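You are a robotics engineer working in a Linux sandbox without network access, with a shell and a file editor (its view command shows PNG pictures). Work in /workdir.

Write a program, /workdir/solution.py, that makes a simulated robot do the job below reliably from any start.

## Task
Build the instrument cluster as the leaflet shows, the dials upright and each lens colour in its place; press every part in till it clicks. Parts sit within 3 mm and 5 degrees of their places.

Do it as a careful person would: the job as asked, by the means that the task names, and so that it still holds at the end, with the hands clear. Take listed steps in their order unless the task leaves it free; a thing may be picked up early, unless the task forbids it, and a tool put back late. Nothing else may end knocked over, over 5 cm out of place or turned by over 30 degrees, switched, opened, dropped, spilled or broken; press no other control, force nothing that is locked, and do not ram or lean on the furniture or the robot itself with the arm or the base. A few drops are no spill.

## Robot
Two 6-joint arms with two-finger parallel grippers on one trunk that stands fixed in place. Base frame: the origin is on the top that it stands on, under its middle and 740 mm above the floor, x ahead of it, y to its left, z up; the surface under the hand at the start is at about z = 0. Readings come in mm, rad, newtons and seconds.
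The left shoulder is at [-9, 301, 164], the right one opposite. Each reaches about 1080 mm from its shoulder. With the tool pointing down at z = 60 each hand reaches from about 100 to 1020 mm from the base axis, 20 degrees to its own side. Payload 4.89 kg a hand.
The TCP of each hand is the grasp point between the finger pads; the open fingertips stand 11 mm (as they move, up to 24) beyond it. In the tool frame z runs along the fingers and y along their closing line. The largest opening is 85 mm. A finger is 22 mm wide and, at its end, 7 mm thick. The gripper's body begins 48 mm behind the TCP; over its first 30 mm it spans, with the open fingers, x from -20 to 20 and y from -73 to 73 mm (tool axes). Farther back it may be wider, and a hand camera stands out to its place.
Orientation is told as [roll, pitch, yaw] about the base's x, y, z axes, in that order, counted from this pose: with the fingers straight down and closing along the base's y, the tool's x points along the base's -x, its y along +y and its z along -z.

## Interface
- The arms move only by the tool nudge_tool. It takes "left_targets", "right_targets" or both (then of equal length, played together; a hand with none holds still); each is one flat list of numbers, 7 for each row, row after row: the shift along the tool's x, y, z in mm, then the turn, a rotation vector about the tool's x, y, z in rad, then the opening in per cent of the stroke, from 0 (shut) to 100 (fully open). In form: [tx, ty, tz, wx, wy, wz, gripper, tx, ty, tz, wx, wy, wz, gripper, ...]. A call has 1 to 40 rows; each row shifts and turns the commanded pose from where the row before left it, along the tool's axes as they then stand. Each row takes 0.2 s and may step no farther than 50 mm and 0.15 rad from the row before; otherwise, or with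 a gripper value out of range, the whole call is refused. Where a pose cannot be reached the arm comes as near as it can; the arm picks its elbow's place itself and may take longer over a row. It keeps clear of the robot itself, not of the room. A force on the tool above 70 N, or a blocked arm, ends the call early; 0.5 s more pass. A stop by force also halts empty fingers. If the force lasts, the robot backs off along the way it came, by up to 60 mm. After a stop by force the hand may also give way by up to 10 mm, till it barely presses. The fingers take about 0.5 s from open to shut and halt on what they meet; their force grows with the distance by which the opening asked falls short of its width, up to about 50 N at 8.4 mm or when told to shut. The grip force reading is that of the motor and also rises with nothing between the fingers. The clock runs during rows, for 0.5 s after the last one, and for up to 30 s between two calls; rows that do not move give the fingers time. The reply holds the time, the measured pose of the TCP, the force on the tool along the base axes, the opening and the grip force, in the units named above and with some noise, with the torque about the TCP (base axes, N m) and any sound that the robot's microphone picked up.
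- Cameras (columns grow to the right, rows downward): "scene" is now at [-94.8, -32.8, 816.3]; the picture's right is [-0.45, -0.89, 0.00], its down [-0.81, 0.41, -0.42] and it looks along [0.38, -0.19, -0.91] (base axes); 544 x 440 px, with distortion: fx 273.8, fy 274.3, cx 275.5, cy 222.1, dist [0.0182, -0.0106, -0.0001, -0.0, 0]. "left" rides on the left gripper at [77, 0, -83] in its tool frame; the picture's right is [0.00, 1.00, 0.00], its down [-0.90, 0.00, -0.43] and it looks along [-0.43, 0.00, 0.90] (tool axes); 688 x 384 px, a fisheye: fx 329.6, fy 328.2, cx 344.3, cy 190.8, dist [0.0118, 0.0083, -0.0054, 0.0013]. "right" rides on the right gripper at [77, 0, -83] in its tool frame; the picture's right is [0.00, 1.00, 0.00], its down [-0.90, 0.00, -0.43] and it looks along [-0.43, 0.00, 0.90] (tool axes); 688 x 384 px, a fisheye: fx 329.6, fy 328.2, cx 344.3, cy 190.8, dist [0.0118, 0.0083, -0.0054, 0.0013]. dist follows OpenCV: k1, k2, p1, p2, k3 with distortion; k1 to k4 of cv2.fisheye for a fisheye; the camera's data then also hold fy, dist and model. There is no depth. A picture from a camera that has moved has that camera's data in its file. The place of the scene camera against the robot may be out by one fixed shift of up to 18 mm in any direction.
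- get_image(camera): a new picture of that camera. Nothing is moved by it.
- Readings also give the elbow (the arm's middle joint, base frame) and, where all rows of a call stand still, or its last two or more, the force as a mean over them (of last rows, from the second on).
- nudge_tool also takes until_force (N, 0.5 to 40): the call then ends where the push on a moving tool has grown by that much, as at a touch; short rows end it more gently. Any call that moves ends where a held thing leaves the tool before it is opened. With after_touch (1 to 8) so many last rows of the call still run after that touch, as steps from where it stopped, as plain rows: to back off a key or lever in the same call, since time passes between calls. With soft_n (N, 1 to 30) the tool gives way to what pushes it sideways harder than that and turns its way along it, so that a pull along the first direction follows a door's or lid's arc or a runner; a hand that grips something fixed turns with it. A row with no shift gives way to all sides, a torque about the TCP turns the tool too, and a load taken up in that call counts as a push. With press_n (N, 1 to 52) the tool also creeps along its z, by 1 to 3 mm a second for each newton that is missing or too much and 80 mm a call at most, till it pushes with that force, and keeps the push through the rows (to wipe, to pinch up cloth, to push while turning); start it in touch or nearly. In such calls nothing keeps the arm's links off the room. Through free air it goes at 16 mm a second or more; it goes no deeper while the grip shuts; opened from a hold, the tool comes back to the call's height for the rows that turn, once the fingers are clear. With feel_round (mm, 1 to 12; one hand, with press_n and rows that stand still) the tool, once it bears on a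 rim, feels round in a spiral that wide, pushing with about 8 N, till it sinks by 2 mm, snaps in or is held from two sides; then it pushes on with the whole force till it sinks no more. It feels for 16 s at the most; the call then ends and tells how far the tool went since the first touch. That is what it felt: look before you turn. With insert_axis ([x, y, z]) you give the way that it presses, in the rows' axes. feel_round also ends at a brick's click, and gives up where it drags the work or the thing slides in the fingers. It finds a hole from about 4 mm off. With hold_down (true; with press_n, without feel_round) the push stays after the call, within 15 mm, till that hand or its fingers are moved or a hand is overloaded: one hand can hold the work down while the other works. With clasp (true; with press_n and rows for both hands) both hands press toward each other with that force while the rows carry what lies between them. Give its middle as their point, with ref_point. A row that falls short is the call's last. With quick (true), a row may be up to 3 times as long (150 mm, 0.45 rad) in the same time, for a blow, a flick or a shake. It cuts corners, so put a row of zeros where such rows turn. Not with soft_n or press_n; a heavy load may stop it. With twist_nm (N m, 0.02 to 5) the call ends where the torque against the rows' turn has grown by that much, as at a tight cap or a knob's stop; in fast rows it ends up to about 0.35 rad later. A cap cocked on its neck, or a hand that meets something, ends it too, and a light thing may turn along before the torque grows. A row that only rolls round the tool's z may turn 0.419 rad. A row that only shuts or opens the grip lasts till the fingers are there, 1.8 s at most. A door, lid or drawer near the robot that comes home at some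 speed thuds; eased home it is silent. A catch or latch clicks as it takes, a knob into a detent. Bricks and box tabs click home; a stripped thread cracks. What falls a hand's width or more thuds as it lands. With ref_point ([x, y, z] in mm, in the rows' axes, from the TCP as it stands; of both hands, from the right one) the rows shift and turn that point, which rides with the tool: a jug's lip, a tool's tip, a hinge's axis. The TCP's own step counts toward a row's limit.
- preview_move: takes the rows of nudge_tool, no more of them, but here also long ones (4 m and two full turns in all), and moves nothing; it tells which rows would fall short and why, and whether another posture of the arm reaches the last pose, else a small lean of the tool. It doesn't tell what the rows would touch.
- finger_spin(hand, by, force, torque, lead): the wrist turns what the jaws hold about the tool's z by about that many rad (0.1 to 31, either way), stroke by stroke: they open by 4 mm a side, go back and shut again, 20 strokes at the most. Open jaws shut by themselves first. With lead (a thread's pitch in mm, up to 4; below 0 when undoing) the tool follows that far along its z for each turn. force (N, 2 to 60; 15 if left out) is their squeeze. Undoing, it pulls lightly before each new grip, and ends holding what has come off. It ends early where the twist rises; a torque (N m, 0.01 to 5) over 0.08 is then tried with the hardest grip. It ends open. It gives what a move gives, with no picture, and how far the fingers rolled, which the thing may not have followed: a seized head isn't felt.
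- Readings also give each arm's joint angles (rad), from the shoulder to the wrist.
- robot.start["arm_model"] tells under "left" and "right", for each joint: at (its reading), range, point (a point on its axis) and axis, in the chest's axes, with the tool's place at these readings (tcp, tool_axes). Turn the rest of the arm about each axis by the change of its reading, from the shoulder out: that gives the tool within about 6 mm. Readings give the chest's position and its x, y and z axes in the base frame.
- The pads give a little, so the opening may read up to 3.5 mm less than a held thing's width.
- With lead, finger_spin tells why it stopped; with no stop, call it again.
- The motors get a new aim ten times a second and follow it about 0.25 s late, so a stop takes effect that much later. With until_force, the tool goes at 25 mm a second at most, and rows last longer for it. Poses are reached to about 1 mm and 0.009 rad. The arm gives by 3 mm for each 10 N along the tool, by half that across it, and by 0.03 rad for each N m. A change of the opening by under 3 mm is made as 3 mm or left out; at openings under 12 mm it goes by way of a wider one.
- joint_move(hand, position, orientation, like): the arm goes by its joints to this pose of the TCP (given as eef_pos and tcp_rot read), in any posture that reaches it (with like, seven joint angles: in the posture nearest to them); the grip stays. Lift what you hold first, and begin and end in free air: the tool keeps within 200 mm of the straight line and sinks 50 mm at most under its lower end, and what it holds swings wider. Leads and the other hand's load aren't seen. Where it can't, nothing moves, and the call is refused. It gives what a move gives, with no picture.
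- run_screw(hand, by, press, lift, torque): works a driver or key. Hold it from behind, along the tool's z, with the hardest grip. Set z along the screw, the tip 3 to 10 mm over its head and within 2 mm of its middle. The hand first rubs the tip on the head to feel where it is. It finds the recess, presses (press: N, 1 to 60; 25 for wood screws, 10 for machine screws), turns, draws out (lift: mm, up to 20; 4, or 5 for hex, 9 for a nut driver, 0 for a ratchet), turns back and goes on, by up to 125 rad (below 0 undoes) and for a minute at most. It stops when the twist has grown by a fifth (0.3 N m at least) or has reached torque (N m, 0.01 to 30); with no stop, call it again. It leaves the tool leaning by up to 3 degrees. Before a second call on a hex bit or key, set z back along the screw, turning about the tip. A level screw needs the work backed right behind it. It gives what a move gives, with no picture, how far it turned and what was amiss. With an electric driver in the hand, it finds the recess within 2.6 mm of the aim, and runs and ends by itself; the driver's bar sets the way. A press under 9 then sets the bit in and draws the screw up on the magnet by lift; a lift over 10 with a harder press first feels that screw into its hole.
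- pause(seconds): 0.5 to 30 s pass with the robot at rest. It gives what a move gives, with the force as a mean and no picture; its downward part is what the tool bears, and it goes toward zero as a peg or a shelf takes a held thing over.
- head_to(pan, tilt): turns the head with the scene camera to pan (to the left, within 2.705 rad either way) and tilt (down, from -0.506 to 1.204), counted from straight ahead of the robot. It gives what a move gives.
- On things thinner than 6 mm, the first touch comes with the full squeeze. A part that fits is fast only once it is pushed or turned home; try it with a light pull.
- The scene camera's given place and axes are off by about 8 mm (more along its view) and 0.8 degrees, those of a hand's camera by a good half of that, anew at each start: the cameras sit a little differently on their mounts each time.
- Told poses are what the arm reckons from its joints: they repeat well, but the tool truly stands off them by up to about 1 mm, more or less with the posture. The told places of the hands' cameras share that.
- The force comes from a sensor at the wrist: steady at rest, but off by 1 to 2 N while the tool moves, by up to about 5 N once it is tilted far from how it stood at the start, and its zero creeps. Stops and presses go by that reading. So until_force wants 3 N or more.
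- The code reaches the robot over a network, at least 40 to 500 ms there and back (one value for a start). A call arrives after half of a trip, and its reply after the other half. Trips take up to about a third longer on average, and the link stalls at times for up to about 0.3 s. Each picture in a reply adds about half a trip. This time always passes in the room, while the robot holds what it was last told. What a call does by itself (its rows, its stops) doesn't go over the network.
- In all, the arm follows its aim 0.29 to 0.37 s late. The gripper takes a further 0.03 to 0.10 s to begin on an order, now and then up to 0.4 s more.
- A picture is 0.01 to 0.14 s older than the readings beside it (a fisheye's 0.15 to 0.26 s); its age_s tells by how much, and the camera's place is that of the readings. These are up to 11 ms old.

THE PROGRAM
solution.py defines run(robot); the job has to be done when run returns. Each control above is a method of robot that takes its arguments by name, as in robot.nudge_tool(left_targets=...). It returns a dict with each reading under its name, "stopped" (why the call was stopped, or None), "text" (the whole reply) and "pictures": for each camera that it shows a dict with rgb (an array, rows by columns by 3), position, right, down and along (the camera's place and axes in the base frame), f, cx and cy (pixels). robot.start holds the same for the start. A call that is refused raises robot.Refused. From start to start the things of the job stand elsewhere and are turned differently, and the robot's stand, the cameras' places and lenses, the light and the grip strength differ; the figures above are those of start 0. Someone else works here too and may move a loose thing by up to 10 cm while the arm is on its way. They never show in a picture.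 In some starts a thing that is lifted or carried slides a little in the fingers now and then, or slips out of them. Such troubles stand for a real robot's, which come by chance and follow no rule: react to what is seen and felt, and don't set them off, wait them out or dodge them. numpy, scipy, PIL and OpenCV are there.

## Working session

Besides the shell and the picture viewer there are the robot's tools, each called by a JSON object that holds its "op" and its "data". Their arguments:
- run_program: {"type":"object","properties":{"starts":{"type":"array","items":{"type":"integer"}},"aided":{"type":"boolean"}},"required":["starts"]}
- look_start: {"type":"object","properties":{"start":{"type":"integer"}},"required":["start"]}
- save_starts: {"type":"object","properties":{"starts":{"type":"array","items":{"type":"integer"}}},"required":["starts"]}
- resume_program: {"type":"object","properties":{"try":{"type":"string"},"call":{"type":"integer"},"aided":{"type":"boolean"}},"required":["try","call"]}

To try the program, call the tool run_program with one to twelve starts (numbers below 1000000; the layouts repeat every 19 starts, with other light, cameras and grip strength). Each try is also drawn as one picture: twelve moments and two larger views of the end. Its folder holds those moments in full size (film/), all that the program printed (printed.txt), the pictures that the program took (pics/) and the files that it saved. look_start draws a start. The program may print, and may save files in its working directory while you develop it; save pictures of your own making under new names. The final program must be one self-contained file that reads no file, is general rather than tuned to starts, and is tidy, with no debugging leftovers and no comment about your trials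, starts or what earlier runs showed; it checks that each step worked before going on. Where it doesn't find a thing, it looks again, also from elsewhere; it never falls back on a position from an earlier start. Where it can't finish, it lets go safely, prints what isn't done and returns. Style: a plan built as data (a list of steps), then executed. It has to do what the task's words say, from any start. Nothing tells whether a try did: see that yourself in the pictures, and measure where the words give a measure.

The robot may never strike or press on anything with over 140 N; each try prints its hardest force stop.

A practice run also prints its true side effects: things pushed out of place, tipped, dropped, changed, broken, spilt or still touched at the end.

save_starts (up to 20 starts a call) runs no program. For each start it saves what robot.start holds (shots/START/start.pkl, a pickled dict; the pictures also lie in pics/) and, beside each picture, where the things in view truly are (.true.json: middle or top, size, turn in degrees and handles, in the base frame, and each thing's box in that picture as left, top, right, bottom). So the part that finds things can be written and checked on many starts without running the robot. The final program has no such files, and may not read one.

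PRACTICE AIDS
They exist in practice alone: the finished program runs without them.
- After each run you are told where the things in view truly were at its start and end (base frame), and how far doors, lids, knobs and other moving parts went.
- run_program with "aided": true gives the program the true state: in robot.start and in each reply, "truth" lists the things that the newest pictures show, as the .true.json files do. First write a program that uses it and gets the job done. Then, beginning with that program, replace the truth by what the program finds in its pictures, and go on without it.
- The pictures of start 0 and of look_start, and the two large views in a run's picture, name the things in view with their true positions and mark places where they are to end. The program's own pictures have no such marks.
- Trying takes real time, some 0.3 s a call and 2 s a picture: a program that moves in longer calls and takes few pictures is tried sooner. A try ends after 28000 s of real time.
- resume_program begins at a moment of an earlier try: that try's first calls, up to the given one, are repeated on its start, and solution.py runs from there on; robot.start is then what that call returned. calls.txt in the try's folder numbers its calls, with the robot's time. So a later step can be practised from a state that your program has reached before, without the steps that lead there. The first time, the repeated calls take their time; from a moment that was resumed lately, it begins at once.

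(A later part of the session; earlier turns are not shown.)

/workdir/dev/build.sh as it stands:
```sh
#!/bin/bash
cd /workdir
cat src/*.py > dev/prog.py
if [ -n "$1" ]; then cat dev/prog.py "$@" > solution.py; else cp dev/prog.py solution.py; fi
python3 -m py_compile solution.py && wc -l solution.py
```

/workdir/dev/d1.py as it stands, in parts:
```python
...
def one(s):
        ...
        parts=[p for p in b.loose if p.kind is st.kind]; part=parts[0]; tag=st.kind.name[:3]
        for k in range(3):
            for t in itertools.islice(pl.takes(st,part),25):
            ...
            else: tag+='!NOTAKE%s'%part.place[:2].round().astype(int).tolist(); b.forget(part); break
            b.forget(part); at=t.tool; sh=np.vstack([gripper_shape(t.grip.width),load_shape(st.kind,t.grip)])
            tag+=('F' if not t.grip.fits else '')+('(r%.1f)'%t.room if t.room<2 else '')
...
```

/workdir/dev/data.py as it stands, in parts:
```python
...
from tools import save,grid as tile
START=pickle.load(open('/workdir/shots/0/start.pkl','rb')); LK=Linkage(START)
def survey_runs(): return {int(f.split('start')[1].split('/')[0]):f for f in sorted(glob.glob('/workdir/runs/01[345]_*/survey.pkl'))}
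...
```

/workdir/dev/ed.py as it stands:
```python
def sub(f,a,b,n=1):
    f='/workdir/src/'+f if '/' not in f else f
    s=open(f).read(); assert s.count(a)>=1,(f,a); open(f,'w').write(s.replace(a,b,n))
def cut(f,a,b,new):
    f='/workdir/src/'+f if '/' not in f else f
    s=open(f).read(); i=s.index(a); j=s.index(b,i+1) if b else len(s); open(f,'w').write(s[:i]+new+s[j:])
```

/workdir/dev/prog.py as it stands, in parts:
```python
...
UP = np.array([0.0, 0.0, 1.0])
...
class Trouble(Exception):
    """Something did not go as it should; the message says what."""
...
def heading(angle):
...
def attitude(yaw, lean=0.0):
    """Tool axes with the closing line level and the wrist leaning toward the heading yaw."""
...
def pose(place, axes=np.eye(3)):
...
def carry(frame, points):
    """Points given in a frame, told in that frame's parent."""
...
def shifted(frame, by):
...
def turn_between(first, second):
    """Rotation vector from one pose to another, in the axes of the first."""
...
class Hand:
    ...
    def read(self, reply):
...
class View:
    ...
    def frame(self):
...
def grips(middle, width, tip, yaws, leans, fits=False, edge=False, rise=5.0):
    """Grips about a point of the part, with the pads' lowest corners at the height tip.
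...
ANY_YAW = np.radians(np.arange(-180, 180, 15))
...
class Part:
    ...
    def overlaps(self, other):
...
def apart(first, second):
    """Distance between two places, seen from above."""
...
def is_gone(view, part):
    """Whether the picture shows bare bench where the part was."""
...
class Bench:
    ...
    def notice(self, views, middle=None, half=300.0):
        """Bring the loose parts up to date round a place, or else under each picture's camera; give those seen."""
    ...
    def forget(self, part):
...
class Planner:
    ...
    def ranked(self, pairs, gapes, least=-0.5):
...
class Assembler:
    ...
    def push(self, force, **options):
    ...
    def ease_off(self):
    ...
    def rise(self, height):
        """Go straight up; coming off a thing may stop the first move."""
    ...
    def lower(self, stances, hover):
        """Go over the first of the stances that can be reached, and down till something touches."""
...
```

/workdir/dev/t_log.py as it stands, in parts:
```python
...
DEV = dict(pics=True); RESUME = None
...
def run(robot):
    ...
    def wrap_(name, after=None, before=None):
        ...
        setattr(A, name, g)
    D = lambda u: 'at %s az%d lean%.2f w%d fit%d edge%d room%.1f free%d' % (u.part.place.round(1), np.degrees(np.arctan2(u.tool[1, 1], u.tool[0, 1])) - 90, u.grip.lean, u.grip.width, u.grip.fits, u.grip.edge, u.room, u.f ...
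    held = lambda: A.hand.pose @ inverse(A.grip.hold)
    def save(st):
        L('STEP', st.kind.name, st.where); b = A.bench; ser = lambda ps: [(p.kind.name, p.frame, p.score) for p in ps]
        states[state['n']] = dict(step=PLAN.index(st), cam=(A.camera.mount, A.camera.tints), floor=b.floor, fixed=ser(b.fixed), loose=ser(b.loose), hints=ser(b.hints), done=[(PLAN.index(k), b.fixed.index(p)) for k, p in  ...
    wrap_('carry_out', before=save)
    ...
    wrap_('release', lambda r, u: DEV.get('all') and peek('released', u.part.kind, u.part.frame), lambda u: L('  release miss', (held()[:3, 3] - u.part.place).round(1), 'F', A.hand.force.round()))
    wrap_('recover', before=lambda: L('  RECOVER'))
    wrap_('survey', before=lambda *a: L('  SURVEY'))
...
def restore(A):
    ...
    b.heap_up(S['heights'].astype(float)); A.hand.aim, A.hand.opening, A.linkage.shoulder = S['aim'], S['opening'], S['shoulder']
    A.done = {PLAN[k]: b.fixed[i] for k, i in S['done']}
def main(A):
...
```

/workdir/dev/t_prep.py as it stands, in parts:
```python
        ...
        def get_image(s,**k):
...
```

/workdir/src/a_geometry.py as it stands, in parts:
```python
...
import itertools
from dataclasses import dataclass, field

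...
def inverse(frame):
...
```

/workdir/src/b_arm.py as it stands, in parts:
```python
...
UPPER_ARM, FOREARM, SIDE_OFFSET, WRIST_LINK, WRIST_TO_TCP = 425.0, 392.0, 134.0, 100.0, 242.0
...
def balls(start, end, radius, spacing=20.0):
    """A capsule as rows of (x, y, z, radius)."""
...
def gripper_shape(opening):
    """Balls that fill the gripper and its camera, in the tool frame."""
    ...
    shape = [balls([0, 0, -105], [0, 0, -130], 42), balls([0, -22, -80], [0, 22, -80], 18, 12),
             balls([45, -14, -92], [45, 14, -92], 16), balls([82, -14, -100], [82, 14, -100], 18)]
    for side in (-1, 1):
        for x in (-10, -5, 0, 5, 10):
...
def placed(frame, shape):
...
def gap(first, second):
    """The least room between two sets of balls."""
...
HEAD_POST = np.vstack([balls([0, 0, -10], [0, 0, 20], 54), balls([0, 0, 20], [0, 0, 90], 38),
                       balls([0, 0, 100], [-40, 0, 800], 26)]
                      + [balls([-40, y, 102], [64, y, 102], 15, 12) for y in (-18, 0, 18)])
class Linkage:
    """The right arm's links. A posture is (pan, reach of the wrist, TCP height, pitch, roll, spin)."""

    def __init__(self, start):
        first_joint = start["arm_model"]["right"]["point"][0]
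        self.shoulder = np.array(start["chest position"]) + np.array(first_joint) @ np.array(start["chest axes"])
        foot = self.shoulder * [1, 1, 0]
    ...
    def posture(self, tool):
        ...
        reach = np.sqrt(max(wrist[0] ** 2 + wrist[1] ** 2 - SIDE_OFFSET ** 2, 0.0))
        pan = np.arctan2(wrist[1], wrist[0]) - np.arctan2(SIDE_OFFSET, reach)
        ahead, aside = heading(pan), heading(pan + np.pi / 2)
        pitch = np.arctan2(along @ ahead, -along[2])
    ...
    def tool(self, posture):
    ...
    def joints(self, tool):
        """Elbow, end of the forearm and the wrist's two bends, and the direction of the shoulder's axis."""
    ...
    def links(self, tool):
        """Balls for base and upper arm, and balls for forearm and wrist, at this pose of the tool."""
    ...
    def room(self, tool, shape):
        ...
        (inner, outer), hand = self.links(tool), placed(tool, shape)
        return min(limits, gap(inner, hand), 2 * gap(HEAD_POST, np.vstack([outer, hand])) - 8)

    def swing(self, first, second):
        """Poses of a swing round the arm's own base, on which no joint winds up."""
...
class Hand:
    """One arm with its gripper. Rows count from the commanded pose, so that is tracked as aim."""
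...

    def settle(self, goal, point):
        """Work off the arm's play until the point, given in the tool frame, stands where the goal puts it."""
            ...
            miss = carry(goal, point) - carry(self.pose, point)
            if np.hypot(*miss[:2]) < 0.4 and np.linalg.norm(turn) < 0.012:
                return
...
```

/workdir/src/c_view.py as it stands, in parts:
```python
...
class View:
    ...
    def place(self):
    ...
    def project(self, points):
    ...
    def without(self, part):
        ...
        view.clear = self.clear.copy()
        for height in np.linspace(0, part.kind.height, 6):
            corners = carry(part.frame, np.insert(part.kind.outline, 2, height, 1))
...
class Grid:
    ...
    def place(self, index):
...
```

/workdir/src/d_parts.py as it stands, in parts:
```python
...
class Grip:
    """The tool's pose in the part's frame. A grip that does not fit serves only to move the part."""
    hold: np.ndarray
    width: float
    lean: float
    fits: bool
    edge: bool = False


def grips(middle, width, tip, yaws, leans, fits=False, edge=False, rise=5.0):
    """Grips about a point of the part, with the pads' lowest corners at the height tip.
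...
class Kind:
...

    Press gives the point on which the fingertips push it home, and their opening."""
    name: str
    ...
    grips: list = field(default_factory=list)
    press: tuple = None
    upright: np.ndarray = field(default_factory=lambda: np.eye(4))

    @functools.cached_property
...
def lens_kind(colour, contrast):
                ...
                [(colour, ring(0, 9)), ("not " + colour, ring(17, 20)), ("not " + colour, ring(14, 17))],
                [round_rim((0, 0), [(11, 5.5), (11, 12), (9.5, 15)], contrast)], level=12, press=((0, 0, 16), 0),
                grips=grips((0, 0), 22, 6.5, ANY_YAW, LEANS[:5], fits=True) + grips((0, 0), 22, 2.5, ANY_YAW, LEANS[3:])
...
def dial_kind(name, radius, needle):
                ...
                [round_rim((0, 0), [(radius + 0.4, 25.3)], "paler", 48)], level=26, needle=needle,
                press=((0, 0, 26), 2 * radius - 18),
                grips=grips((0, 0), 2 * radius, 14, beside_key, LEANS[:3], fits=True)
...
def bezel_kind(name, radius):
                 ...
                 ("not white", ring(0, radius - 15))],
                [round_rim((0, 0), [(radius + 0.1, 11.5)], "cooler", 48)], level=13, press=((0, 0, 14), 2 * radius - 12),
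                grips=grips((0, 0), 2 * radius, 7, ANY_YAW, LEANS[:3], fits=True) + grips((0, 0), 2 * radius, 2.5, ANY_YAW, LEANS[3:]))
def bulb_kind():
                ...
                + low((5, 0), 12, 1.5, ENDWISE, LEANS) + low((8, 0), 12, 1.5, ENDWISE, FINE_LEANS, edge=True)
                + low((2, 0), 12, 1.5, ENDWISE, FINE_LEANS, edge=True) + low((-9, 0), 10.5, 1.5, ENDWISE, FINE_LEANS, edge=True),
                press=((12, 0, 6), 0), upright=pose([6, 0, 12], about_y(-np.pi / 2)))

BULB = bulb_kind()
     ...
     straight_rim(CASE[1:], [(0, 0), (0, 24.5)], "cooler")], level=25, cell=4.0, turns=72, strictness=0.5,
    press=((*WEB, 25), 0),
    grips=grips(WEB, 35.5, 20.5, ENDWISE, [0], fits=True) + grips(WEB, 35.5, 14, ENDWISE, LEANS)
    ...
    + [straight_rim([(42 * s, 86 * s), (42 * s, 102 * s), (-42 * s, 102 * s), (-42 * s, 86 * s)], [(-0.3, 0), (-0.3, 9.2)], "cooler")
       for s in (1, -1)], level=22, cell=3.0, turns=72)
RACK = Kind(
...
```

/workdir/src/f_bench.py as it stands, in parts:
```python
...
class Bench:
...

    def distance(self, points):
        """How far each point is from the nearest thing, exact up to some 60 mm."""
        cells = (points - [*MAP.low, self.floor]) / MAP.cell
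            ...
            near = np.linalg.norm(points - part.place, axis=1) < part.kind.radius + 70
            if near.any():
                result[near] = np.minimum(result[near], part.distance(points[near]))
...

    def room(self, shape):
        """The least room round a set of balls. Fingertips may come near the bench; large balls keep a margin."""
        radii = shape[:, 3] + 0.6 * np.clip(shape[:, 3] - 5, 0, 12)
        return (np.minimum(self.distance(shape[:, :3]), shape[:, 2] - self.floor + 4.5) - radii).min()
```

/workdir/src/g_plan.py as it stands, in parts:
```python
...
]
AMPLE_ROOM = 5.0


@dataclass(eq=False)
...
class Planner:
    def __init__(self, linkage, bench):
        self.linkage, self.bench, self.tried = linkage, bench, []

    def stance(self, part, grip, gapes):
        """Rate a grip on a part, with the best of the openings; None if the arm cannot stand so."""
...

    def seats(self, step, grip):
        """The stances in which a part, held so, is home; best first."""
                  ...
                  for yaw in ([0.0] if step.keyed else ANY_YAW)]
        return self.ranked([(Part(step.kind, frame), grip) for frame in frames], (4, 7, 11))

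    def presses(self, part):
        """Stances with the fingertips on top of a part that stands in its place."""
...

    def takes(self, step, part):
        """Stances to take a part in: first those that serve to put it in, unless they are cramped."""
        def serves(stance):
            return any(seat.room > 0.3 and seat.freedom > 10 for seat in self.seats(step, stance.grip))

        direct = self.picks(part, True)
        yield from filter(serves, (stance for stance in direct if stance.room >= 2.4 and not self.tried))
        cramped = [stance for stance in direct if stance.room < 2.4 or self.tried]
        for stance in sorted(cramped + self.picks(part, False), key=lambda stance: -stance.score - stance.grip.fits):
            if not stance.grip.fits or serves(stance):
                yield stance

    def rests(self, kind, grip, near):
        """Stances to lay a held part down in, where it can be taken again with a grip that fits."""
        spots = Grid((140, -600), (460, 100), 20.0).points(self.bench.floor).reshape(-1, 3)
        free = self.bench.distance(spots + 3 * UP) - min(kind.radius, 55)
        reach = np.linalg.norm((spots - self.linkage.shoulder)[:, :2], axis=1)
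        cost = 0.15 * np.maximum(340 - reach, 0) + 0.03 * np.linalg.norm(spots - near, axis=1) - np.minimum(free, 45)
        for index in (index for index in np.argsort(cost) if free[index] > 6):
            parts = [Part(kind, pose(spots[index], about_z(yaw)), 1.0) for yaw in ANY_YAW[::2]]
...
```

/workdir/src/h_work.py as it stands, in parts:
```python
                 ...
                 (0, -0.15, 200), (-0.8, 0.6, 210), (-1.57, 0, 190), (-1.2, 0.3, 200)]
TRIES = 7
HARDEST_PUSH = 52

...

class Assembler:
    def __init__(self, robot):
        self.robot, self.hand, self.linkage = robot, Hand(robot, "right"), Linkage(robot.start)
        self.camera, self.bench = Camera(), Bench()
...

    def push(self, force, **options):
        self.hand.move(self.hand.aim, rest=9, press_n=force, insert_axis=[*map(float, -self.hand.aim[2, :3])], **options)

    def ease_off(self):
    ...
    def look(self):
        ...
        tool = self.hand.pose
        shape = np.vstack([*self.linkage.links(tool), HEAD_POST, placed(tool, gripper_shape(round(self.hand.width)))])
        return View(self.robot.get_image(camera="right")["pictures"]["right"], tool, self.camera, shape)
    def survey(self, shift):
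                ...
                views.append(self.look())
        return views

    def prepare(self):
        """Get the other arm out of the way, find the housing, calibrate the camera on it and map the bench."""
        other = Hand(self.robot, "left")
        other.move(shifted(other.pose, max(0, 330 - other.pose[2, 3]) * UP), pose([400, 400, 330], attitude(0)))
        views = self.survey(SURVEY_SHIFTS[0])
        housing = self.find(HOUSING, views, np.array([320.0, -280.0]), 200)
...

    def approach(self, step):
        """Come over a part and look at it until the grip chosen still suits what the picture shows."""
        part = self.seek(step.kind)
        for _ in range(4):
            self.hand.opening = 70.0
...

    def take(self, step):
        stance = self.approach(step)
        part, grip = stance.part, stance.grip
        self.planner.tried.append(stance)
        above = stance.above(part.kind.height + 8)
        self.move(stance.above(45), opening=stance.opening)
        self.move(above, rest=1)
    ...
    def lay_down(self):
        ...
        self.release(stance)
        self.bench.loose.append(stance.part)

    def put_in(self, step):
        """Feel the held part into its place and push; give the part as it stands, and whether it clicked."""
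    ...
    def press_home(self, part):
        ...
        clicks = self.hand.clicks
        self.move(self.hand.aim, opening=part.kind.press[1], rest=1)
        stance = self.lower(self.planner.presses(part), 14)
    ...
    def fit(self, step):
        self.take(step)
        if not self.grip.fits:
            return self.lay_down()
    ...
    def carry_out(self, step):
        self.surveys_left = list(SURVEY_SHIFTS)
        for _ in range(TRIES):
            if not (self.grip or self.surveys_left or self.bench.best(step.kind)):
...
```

View /workdir/pics/a.png

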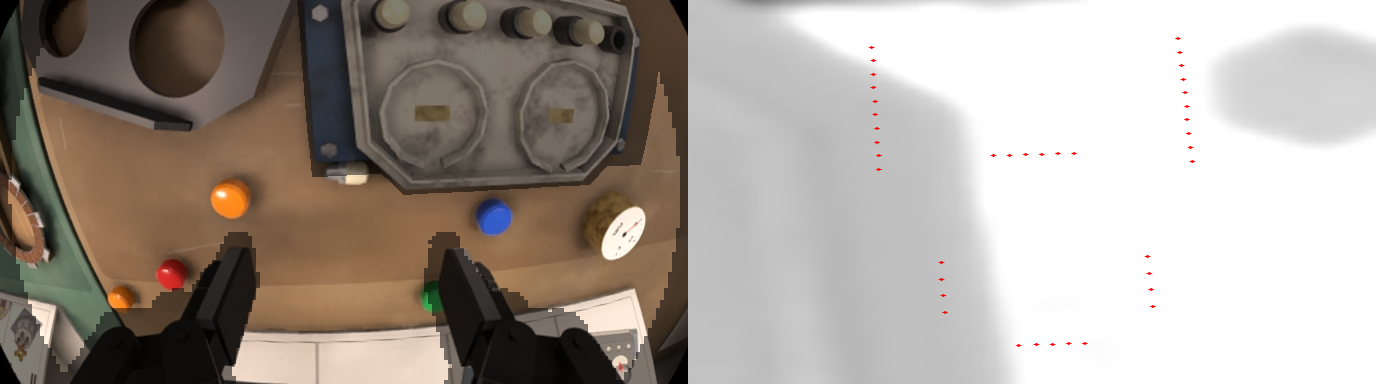

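```bash
cd /workdir/dev
python3 - <<'P'
from ed import *
b='b_arm.py'
sub(b,'''             balls([45, -14, -92], [45, 14, -92], 16), balls([82, -14, -100], [82, 14, -100], 18)]
''','''             balls([45, -14, -92], [45, 14, -92], 16), balls([82, -14, -100], [82, 14, -100], 18),
             [[*(40 * heading(angle) - 86 * UP), 8] for angle in np.radians(range(0, 360, 18))]]
''')
sub(b,'''    """The right arm's links. A posture is (pan, reach of the wrist, TCP height, pitch, roll, spin)."""

    def __init__(self, start):
        first_joint = start["arm_model"]["right"]["point"][0]
''','''    """An arm's links. A posture is (pan, reach of the wrist, TCP height, pitch, roll, spin)."""

    def __init__(self, start, side):
        self.inward, self.others = 1 if side == "right" else -1, HEAD_POST
        first_joint = start["arm_model"][side]["point"][0]
''')
sub(b,'''np.arctan2(wrist[1], wrist[0]) - np.arctan2(SIDE_OFFSET, reach)''','''np.arctan2(wrist[1], wrist[0]) - self.inward * np.arctan2(SIDE_OFFSET, reach)''')
sub(b,'''heading(pan), heading(pan + np.pi / 2)''','''heading(pan), heading(pan + self.inward * np.pi / 2)''',3)
sub(b,'2 * gap(HEAD_POST, ','2 * gap(self.others, ')
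h='h_work.py'
sub(h,'Linkage(robot.start)','Linkage(robot.start, "right")')
sub(h,'''        other = Hand(self.robot, "left")
        other.move(shifted(other.pose, max(0, 330 - other.pose[2, 3]) * UP), pose([400, 400, 330], attitude(0)))
''','''        self.park_left_arm()
''')
sub(h,'''    def prepare(self):
        """Get the other arm out of the way, find the housing, calibrate the camera on it and map the bench."""
''','''    def park_left_arm(self):
        hand, linkage = Hand(self.robot, "left"), Linkage(self.robot.start, "left")
        raised = shifted(hand.pose, max(0, PARKED[2, 3] - hand.pose[2, 3]) * UP)
        hand.move(raised, *linkage.swing(raised, PARKED), rest=1)
        self.linkage.others = np.vstack([HEAD_POST, linkage.links(hand.pose)[0]])

    def prepare(self):
        """Find the housing, calibrate the camera on it and map the bench."""
''')
sub(h,'TRIES = 7\n','PARKED = pose([310, 680, 340], attitude(1.0))\nTRIES = 7\n')
sub(h,'*self.linkage.links(tool), HEAD_POST,','*self.linkage.links(tool), self.linkage.others,')
# masks
cut('c_view.py','        for height in np.linspace(0, part.kind.height, 6):','        return view','''        for outline, top in part.kind.blocks or [(part.kind.outline, part.kind.height)]:
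            corners = np.vstack([np.insert(outline, 2, height, 1) for height in (0, top)])
            edges = np.linspace(corners, np.roll(corners, -1, 0), 8).reshape(-1, 3)
            cv2.fillConvexPoly(view.clear, cv2.convexHull(np.int32(self.project(carry(part.frame, edges)).round())), 0)
''')
d='d_parts.py'
sub(d,'''    press: tuple = None
''','''    press: tuple = None
    blocks: list = None
''')
sub(d,'''level=22, cell=3.0, turns=72)''','''level=22, cell=3.0, turns=72,
    blocks=[(np.array(CASE[:-1], float), 24), (np.array([(42.0, -102), (42, 102), (-42, 102), (-42, -102)]), 10)])''')
sub(d,'''low((-9, 0), 10.5, 1.5, ENDWISE, FINE_LEANS, edge=True),''','''low((-9, 0), 10.5, 1.5, ENDWISE, FINE_LEANS, edge=True),''')
# approach
cut(h,'    def approach(self, step):','    def take(self, step):','''    def sight(self, part):
        """Look for a part where it was: from here, and if that leaves a doubt, from straight above it."""
        def find_again():
            view = self.look()
            seen = [new for new in self.bench.notice([view], part.place, 110) if new.kind is part.kind]
            return next((new for new in seen if new.overlaps(part)), None), is_gone(view, part)

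        found, gone = find_again()
        if not found and not gone and any(self.go(tool) for tool in overhead(part.place)):
            found, gone = find_again()
        if not found:
            self.bench.forget(part)
        return found

    def approach(self, step):
        """Come over a part and look at it until the grip chosen still suits what the picture shows."""
        part = None
        for _ in range(5):
            part = part or self.seek(step.kind)
            self.hand.opening = 70.0
            stance = next((stance for stance in itertools.islice(self.planner.takes(step, part), 25)
                           if self.go(stance.lookout, then=[stance.above(40), stance.tool])), None)
            if not stance:
                self.bench.forget(part)
                raise Trouble("the hand cannot get at it")
            part = self.sight(part)
            now = part and self.planner.stance(part, stance.grip, (5, 8, 14))
            if now and now.room > min(stance.room - 1, 2) and np.linalg.norm(turn_between(now.tool, stance.tool)) < 0.3:
                if apart(self.hand.aim[:3, 3], stance.lookout[:3, 3]) < 3 or self.go(now.lookout):
                    return now
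        raise Trouble("it is never where it was seen")

''')
sub(h,'''class Assembler:''','''def overhead(place):
    """Poses with the camera straight over a place."""
    return [aimed(place + 190 * UP, attitude(yaw, lean)) for lean in (0.25, 0.5) for yaw in (0, 0.8, -0.8, 1.6)]


class Assembler:''')
# rests
g='g_plan.py'
sub(g,'''        for index in (index for index in np.argsort(cost) if free[index] > 6):''','''        cost += 25 * (cdist(spots, np.reshape(self.rested, (-1, 3))) < 70).sum(1)
        for index in (index for index in np.argsort(cost) if free[index] > 6):''')
sub(g,'self.linkage, self.bench, self.tried = linkage, bench, []','self.linkage, self.bench, self.tried, self.rested = linkage, bench, [], []')
sub(h,'''        self.bench.loose.append(stance.part)
''','''        self.bench.loose.append(stance.part)
        self.planner.rested.append(stance.part.place)
''')
sub(h,'''        self.surveys_left = list(SURVEY_SHIFTS)
''','''        self.surveys_left, self.planner.rested = list(SURVEY_SHIFTS), []
''')
sub('/workdir/dev/data.py','LK=Linkage(START)','LK=Linkage(START,"right")')
sub('/workdir/dev/t_log.py',"shoulder=A.linkage.shoulder)","shoulder=A.linkage.shoulder, others=A.linkage.others)")
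sub('/workdir/dev/t_log.py',"    A.done = {","    A.linkage.others = S.get('others', HEAD_POST)\n    A.done = {")
P
./build.sh dev/t_log.py; cat >> data.py <<'E'
LKL=Linkage(START,"left"); LK.others=np.vstack([HEAD_POST,LKL.links(PARKED)[0]])
E
python3 -c "
from data import *
np.set_printoptions(precision=1,suppress=True)
T=pose(START['left_eef_pos'],attitude(0)); print(LKL.posture(T), LKL.joints(T)[0], START['left_elbow'], LKL.posture(PARKED), LKL.joints(PARKED)); print(np.abs(LKL.tool(LKL.posture(T))-T).max())"
python3 d1.py 38 39 40 41 42 43 44 45 46 47 48 49 50 51 52 53 54 55 56 | sed 's/ spe fue//'
```

```text
1421 solution.py
[ -0.5 556.2 292.1   0.    0.   -0.5] [118.  386.2 583.6] [114.9, 379.8, 584.0] [  1.2 335.2 340.    0.    0.    0.2] (array([  0.8, 275.3, 559.3]), array([148.2, 637.8, 582. ]), array([272.3, 587.4, 582. ]), array([310., 680., 582.]), array([ 0.9, -0.4,  0. ]))
5.684341886080802e-14
39 5 bul bulF bulF bulF(r1.9) bulF covF lar sma gre red ora blu ora
38 7 bulF bulF bulF bulF bulF covF lar sma gre red ora blu oraF
40 7 bulF bul bulF bul bulF covF lar sma gre red ora blu ora
41 7 bulF bul bulF bulF bulF covF lar sma gre red ora blu ora
42 6 bul bulF bul bulF bulF cov lar sma greF red ora blu ora
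43 6 bul bulF(r0.2) bul bulF bulF cov lar sma gre red ora blu ora
44 6 bulF bul bulF bulF bulF covF lar sma gre redF ora blu ora
45 9 bulF bulF bul bulF bulF cov lar sma greF redF ora blu ora
46 7 bulF bulF bulF(r1.4) bulF bulF covF lar sma gre red ora blu ora
47 7 bulF bul bulF bul bulF covF lar sma gre red ora blu ora
48 7 bul bulF bulF bulF bulF covF lar sma greF red ora blu ora
49 10 bulF bul bulF bulF bulF covF lar sma gre redF ora blu ora
50 9 bulF bulF bul bulF bulFF covF lar sma gre redF ora blu ora
51 9 bulF bulF bulF bulFF bulF cov lar sma greF red ora blu ora
52 9 bulF(r1.7) bulF bulF bulF bulF covF larF smaF gre red ora blu ora
53 8 bulF bulF bulF bulF bulF covF lar sma gre red ora blu ora
54 10 bulF bulF bulF bul bulF covF lar sma greF red ora blu ora
55 8 bulF bulF bulF bulF bulF cov lar sma gre redF ora blu ora
56 7 bul bulF bulF bul bulF covF larF sma gre red ora blu ora
```

```bash
cd /workdir && cat > /tmp/pr.py <<'E'
def main(A):
    restore(A); b = A.bench
    near = lambda x, y: min(b.loose, key=lambda p: apart(p.place, (x, y)))
    def truth(p):
        t = A.robot.get_image(camera='right')['truth']; t = t['things'] if isinstance(t, dict) else t
        x = min((x for x in t if p.kind.name in x['name']), key=lambda x: apart(x['centre'], p.place)); return x['centre'], x['yaw'], x.get('tilt')
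    for xy, mid, by, leans, f in (((250,-333), (4,0), None, (0.3,0.45,-0.3), 8), ((252,-229), (0,0), (8,35), (0,), 8), ((153,-223), (0,0), (0,35), (0.3,), 8), ((450,-268), (4,0), None, (0,), 6), ((414,-86),(21,0),(30,0),(0,),8), ((210,-85),(0,0),(-30,0),(0.15,),8)):
        p = near(*xy); by = np.r_[by, 0.] if by else 35 * p.frame[:3, 0]
        G = grips(mid, 0, p.kind.height, ANY_YAW, leans, rise=0.01)
        A.hand.move(A.hand.aim, opening=0, rest=1)
        u = A.lower(A.planner.ranked([(p, g) for g in G], (0,), -3.), 14)
        A.push(f); a = A.hand.pose[:3, 3].copy()
        A.hand.move(shifted(A.hand.aim, by), step=3, rest=1, press_n=f, insert_axis=[*map(float, -A.hand.aim[2, :3])])
        print(p.kind.name, 'moved hand', (A.hand.pose[:3, 3] - a).round(1), A.hand.force, A.hand.stopped); A.ease_off(); A.rise(60)
        print('   from', p.place.round(), 'want', (p.place + by).round(), 'is', truth(p)); p.frame = shifted(p.frame, by)
E
python3 - <<'P'
s=open('/workdir/dev/t_log.py').read().replace("for k, i in S['done']}","for k, i in S.get('done', [])}"); open('/workdir/dev/t_log.py','w').write(s)
P
dev/resume.sh 027_start65 74 99 /tmp/pr.py
```

```text
1439 solution.py
```

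{"op": "resume_program", "data": {"try": "027_start65", "call": 74, "aided": true}}

```text
start 65: the program ran to its end; ended at 242 s after 73 calls; force stops 0; side effects: none; picture: runs/029_start65/film.png
truly, at the start (base frame, mm): warning bulb middle [132.0, -281.0, 6.0], turned -135.0 degrees; warning bulb middle [450.0, -268.0, 6.0], turned -133.0 degrees; warning bulb middle [250.0, -333.0, 6.0], turned 77.0 degrees; warning bulb middle [329.0, -65.0, 6.0], turned -62.0 degrees; warning bulb middle [179.0, -308.0, 6.0], turned 164.0 degrees; speedometer middle [210.0, -85.0, 13.0], turned -179.0 degrees; fuel gauge middle [440.0, 12.0, 13.0], turned 13.0 degrees; cluster cover middle [211.0, -461.0, 20.0], turned -125.0 degrees; large bezel middle [110.0, -19.0, 7.0], turned 40.0 degrees; small bezel middle [414.0, -86.0, 7.0], turned 152.0 degrees; orange lens middle [153.0, -223.0, 8.0], turned -123.0 degrees; green lens middle [443.0, -379.0, 8.0], turned 109.0 degrees; blue lens middle [252.0, -229.0, 8.0], turned -13.0 degrees; red lens middle [383.0, -494.0, 8.0], turned -39.0 degrees; orange lens middle [422.0, -437.0, 8.0], turned 14.0 degrees; clutch spring middle [337.0, -741.0, 12.0], turned -90.0 degrees
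truly, at the end (base frame, mm): warning bulb middle [132.0, -281.0, 6.0], turned -135.0 degrees; warning bulb middle [426.0, -294.0, 6.0], turned -133.0 degrees; warning bulb middle [259.0, -300.0, 6.0], turned 77.0 degrees; warning bulb middle [329.0, -65.0, 6.0], turned -62.0 degrees; warning bulb middle [179.0, -308.0, 6.0], turned 164.0 degrees; speedometer middle [181.0, -83.0, 13.0], turned -179.0 degrees; fuel gauge middle [440.0, 12.0, 13.0], turned 13.0 degrees; cluster cover middle [211.0, -461.0, 20.0], turned -125.0 degrees; large bezel middle [110.0, -19.0, 7.0], turned 40.0 degrees; small bezel middle [421.0, -87.0, 7.0], turned 153.0 degrees; orange lens middle [153.0, -189.0, 8.0], turned -123.0 degrees; green lens middle [443.0, -379.0, 8.0], turned 109.0 degrees; blue lens middle [259.0, -194.0, 8.0], turned -13.0 degrees; red lens middle [383.0, -494.0, 8.0], turned -39.0 degrees; orange lens middle [422.0, -437.0, 8.0], turned 14.0 degrees; footrest nut middle [313.0, 85.0, 7.0], turned -90.0 degrees
bulb moved hand [ 8.2 33.6  0.3] [-1.9 -2.3 10.1] None
   from [ 250. -333.    1.] want [ 259. -299.    1.] is ([259.0, -300.0, 6.0], 77.0, 90)
blue lens moved hand [ 7.5 35.6 -0.2] [-1.  -2.5 10. ] None
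   from [ 251. -229.    1.] want [ 259. -194.    1.] is ([259.0, -194.0, 8.0], -13.0, 0)
orange lens moved hand [ 0.2 33.9 -0.1] [-1.3 -2.4  6.9] None
   from [ 153. -224.    1.] want [ 153. -189.    1.] is ([153.0, -189.0, 8.0], -123.0, 0)
bulb moved hand [-23.9 -25.8   0. ] [0.8 2.4 5.4] None
   from [ 449. -268.    1.] want [ 426. -294.    1.] is ([426.0, -294.0, 6.0], -133.0, 90)
small bezel moved hand [ 28.8  -0.4 -11.8] [-0.1  0.7  0.6] None
   from [414. -86.   1.] want [444. -86.   1.] is ([421.0, -87.0, 7.0], 153.0, 0)
speedometer moved hand [-28.3   1.1   0.2] [ 3.2 -0.6  8.3] None
   from [210. -83.   1.] want [180. -83.   1.] is ([181.0, -83.0, 13.0], -179.0, 0)
calls 147 clock 241.7 cpu 2
```

```bash
cd /workdir/dev && python3 - <<'P'
from ed import *
d='d_parts.py'; g='g_plan.py'; h='h_work.py'; f='f_bench.py'
sub(d,'''    """The tool's pose in the part's frame. A grip that does not fit serves only to move the part."""
''','''    """The tool's pose in the part's frame. A grip that does not fit serves only to move the part.

    With drag, the fingertips stand on top of the part, to push it home or to draw it along by that much."""
''')
sub(d,'''    edge: bool = False

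''','''    edge: bool = False
    drag: np.ndarray = None

''')
sub(d,'''    Press gives the point on which the fingertips push it home, and their opening."""''','''    Top tells where the fingertips can stand on it: over which point, how far over it and how far apart."""''')
sub(d,'    press: tuple = None','    top: tuple = None')
sub(d,'press=((0, 0, 16), 0)','top=((0, 0, 0), 16, 0)')
sub(d,'press=((0, 0, 26), 2 * radius - 18)','top=((0, 0, 0), 26, 2 * radius - 18)')
sub(d,'press=((0, 0, 14), 2 * radius - 12)','top=((0, 0, 0), 14, 2 * radius - 12)')
sub(d,'press=((12, 0, 6), 0)','top=((6, 0, 6), 6, 0)')
sub(d,'press=((*WEB, 25), 0)','top=((*WEB, 0), 25, 0)')
sub('a_geometry.py','import dataclass, field','import dataclass, field, replace')
sub(f,'''    def distance(self, points):
        """How far each point is from the nearest thing, exact up to some 60 mm."""''','''    def distance(self, points, but=None):
        """How far each point is from the nearest thing but one, exact up to some 60 mm."""''')
sub(f,'if near.any():','if near.any() and part is not but:')
sub(f,'def room(self, shape):','def room(self, shape, but=None):')
sub(f,'self.distance(shape[:, :3]),','self.distance(shape[:, :3], but),')
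cut(g,'    def stance(self','    def seats(','''    def stance(self, part, grip, gapes=TAKING):
        """Rate a grip on a part, with the best of the openings; None if the arm cannot stand so."""
        gapes, but = (gapes, None) if grip.drag is None else ((0,), part)
        tool, shape = part.frame @ grip.hold, gripper_shape(grip.width + gapes[-1])
        freedom = min(self.linkage.room(tool, shape), 30)
        if freedom <= 0 or self.bench.room(self.linkage.links(tool)[1]) < 3:
            return None
        for way_up in (UP, tool[:3, 2] / tool[2, 2]):
            higher = self.linkage.room(shifted(tool, 45 * way_up), shape)
            if higher > min(freedom - 1, 10):
                break
        freedom = min(freedom, higher)
        if freedom <= 0:
            return None
        room, gape = max((min(self.bench.room(placed(tool, gripper_shape(grip.width + gape)), but),
                              gape / 2 or AMPLE_ROOM, AMPLE_ROOM), gape) for gape in gapes)
        failures = sum(other.grip.width == grip.width and np.linalg.norm(other.tool[:3, 3] - tool[:3, 3]) < 10
                       and np.linalg.norm(turn_between(other.tool, tool)) < 0.3 for other in self.tried)
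        score = (room + freedom / 10 - 3 * abs(grip.lean) - 2 * grip.edge - 4 * failures
                 - 0.1 * abs(self.linkage.posture(tool)[5]))
        return Stance(part, grip, tool, way_up, grip.width + gape, room, freedom, score)

    def ranked(self, pairs, gapes=TAKING):
        stances = (self.stance(part, grip, gapes) for part, grip in pairs)
        return sorted((stance for stance in stances if stance and stance.room > -0.5), key=lambda stance: -stance.score)

    def picks(self, part, fits):
        return self.ranked((part, grip) for grip in part.kind.grips if grip.fits == fits)

    def presses(self, part, leans=(0,)):
        """Stances with the fingertips on top of a part."""
        point, height, opening = part.kind.top
        top = inverse(part.frame) @ pose(carry(part.frame, point) + height * UP)
        return self.ranked((part, replace(grip, hold=top @ grip.hold, drag=np.zeros(3)))
                           for grip in grips((0, 0), opening, 0, ANY_YAW, leans, rise=0.01))

    def drags(self, part):
        """Stances to draw a hemmed-in part to where the fingers have room; a bulb slides only endwise."""
        stances, outline = self.presses(part, LEANS), carry(part.frame, part.kind.shape[:, :3])
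        least = min(self.bench.distance(outline, part).min(), 2) - 1.5
        for length, yaw in itertools.product((20, 40, 70), ENDWISE if part.kind is BULB else ANY_YAW[::2]):
            drag = length * heading(part.yaw + yaw)
            if self.bench.distance(np.linspace(outline, outline + drag, 8).reshape(-1, 3), part).min() < least:
                continue
            frame, part.frame = part.frame, shifted(part.frame, drag)
            roomy = any(stance.room > 3 and stance.freedom > 20 for stance in self.picks(part, False))
            ends = [self.stance(part, stance.grip) for stance in stances[:12]] if roomy else []
            part.frame = frame
            for stance in [stance for stance, end in zip(stances, ends) if end and end.room > 2][:3]:
                yield replace(stance, grip=replace(stance.grip, drag=drag))

''')
cut(g,'    def presses(self, part):','    def rests(','''    def takes(self, step, part):
        """Stances to take a part in: first those that serve to put it in, the cramped ones last."""
        def serves(stance):
            return not stance.grip.fits or any(seat.room > 0.3 and seat.freedom > 10 for seat in self.seats(step, stance.grip))

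        direct = self.picks(part, True)
        best = [stance for stance in direct if stance.room >= 2.4 and not self.tried]
        yield from filter(serves, best)
        others = sorted((stance for stance in direct + self.picks(part, False) if stance not in best),
                        key=lambda stance: -stance.score - stance.grip.fits)
        good = [stance for stance in others if stance.room >= 1.2 and stance.score > 0][:12]
        yield from filter(serves, good)
        yield from itertools.islice(self.drags(part), 9)
        yield from filter(serves, (stance for stance in others if stance not in good))

''')
sub(g,'AMPLE_ROOM = 5.0\n','AMPLE_ROOM = 5.0\nTAKING, LETTING_GO = (5, 8, 14), (4, 7, 11)\n')
sub(g,', (4, 7, 11))',', LETTING_GO)',2)
sub(h,'self.planner.stance(part, stance.grip, (5, 8, 14))','self.planner.stance(part, stance.grip)')
sub(h,'self.planner.takes(step, part), 25)','self.planner.takes(step, part), 40)')
sub(h,'''    def take(self, step):
        stance = self.approach(step)
        part, grip = stance.part, stance.grip
        self.planner.tried.append(stance)
        above = stance.above(part.kind.height + 8)
        self.move(stance.above(45), opening=stance.opening)
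        self.move(above, rest=1)
        self.hand.settle(above, inverse(grip.hold)[:3, 3])
        self.touch((stance.tool[2, 3] - self.hand.pose[2, 3]) * stance.way_up)
        if self.hand.pose[2, 3] > stance.tool[2, 3] + 2:
            raise Trouble("the fingers came down on something")
''','''    def come_down(self, stance):
        above = stance.above(stance.part.kind.height + 8)
        self.planner.tried.append(stance)
        self.move(stance.above(45), opening=stance.opening)
        self.move(above, rest=1)
        self.hand.settle(above, inverse(stance.grip.hold)[:3, 3], np.clip(stance.room / 5, 0.4, 1.0))
        self.touch((stance.tool[2, 3] - self.hand.pose[2, 3]) * stance.way_up)
        if self.hand.pose[2, 3] > stance.tool[2, 3] + 2.5:
            raise Trouble("the fingers came down on something")

    def drag(self, stance):
        self.come_down(stance)
        self.push(8, rest=5)
        self.push(8, by=stance.grip.drag, rest=1)
        self.ease_off()
        self.rise(20)
        stance.part.frame = shifted(stance.part.frame, stance.grip.drag)

    def take(self, stance):
        part, grip = stance.part, stance.grip
        self.come_down(stance)
''')
sub(h,'''    def push(self, force, **options):
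        self.hand.move(self.hand.aim, rest=9, press_n=force, insert_axis=[*map(float, -self.hand.aim[2, :3])], **options)
''','''    def push(self, force, by=0.0, rest=9, **options):
        """Bear straight down with this force, standing still or going along."""
        down = [float(share) for share in -self.hand.aim[2, :3]]
        self.hand.move(shifted(self.hand.aim, by), step=3, rest=rest, press_n=force, insert_axis=down, **options)
''')
sub(h,'opening=part.kind.press[1]','opening=part.kind.top[2]')
sub(h,'''        self.take(step)
        if not self.grip.fits:''','''        stance = self.approach(step)
        if stance.grip.drag is not None:
            return self.drag(stance)
        self.take(stance)
        if not self.grip.fits:''')
sub(h,'TRIES = 7','TRIES = 8')
b='b_arm.py'
sub(b,'def settle(self, goal, point):','def settle(self, goal, point, within=0.4):')
sub(b,'< 0.4 and np.linalg.norm(turn) < 0.012:','< within and np.linalg.norm(turn) < 0.03 * within:')
t='/workdir/dev/t_log.py'
sub(t,"'at %s az%d lean%.2f w%d fit%d edge%d room%.1f free%d' % (u.part.place.round(1),","'at %s az%d lean%.2f w%d fit%d edge%d room%.1f free%d' % (str(u.part.place.round().astype(int)) + ('' if u.grip.drag is None else ' DRAG%s' % u.grip.drag.round()),")
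sub(t,"    wrap_('recover',","""    st0 = A.hand.settle
    def settle(goal, point, *a):
        m = []; mv = A.hand.move
        def rec_(*x, **k):
            m.append((*(carry(goal, point) - carry(A.hand.pose, point))[:2].round(1), *(turn_between(A.hand.pose, goal) * 1000).round())); return mv(*x, **k)
        A.hand.move = rec_
        try: st0(goal, point, *a)
        finally: del A.hand.move
        DEV.setdefault('settle', []).append(m); pickle.dump(DEV['settle'], open('settle.pkl', 'wb'))
    A.hand.settle = settle
    wrap_('recover',""")
sub('/workdir/dev/d1.py',"            b.forget(part); at=t.tool;","            if t.grip.drag is not None: part.frame=shifted(part.frame,t.grip.drag); tag+='D%d'%np.linalg.norm(t.grip.drag); continue\n            b.forget(part); at=t.tool;")
sub('/workdir/dev/d1.py',"range(3)","range(4)")
P
./build.sh dev/t_log.py; python3 d1.py 39 43 45 46 52 53 | sed 's/ spe fue//'
```

```text
1470 solution.py
39 5 bul bulF bulF bulF(r1.9) bulF covF lar sma gre red ora blu ora
43 6 bul bulD20F bul bulF bulF cov lar sma gre red ora blu ora
46 7 bulF bulF bulF(r1.4) bulF bulF covF lar sma gre red ora blu ora
45 10 bulF bulF bul bulF bulF cov lar sma greF redF ora blu ora
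52 8 bulF(r1.7) bulF bulF bulF bulF covF larF smaF gre red ora blu ora
53 7 bulF bulF bulF bulF bulF covF lar sma gre red ora blu ora
```

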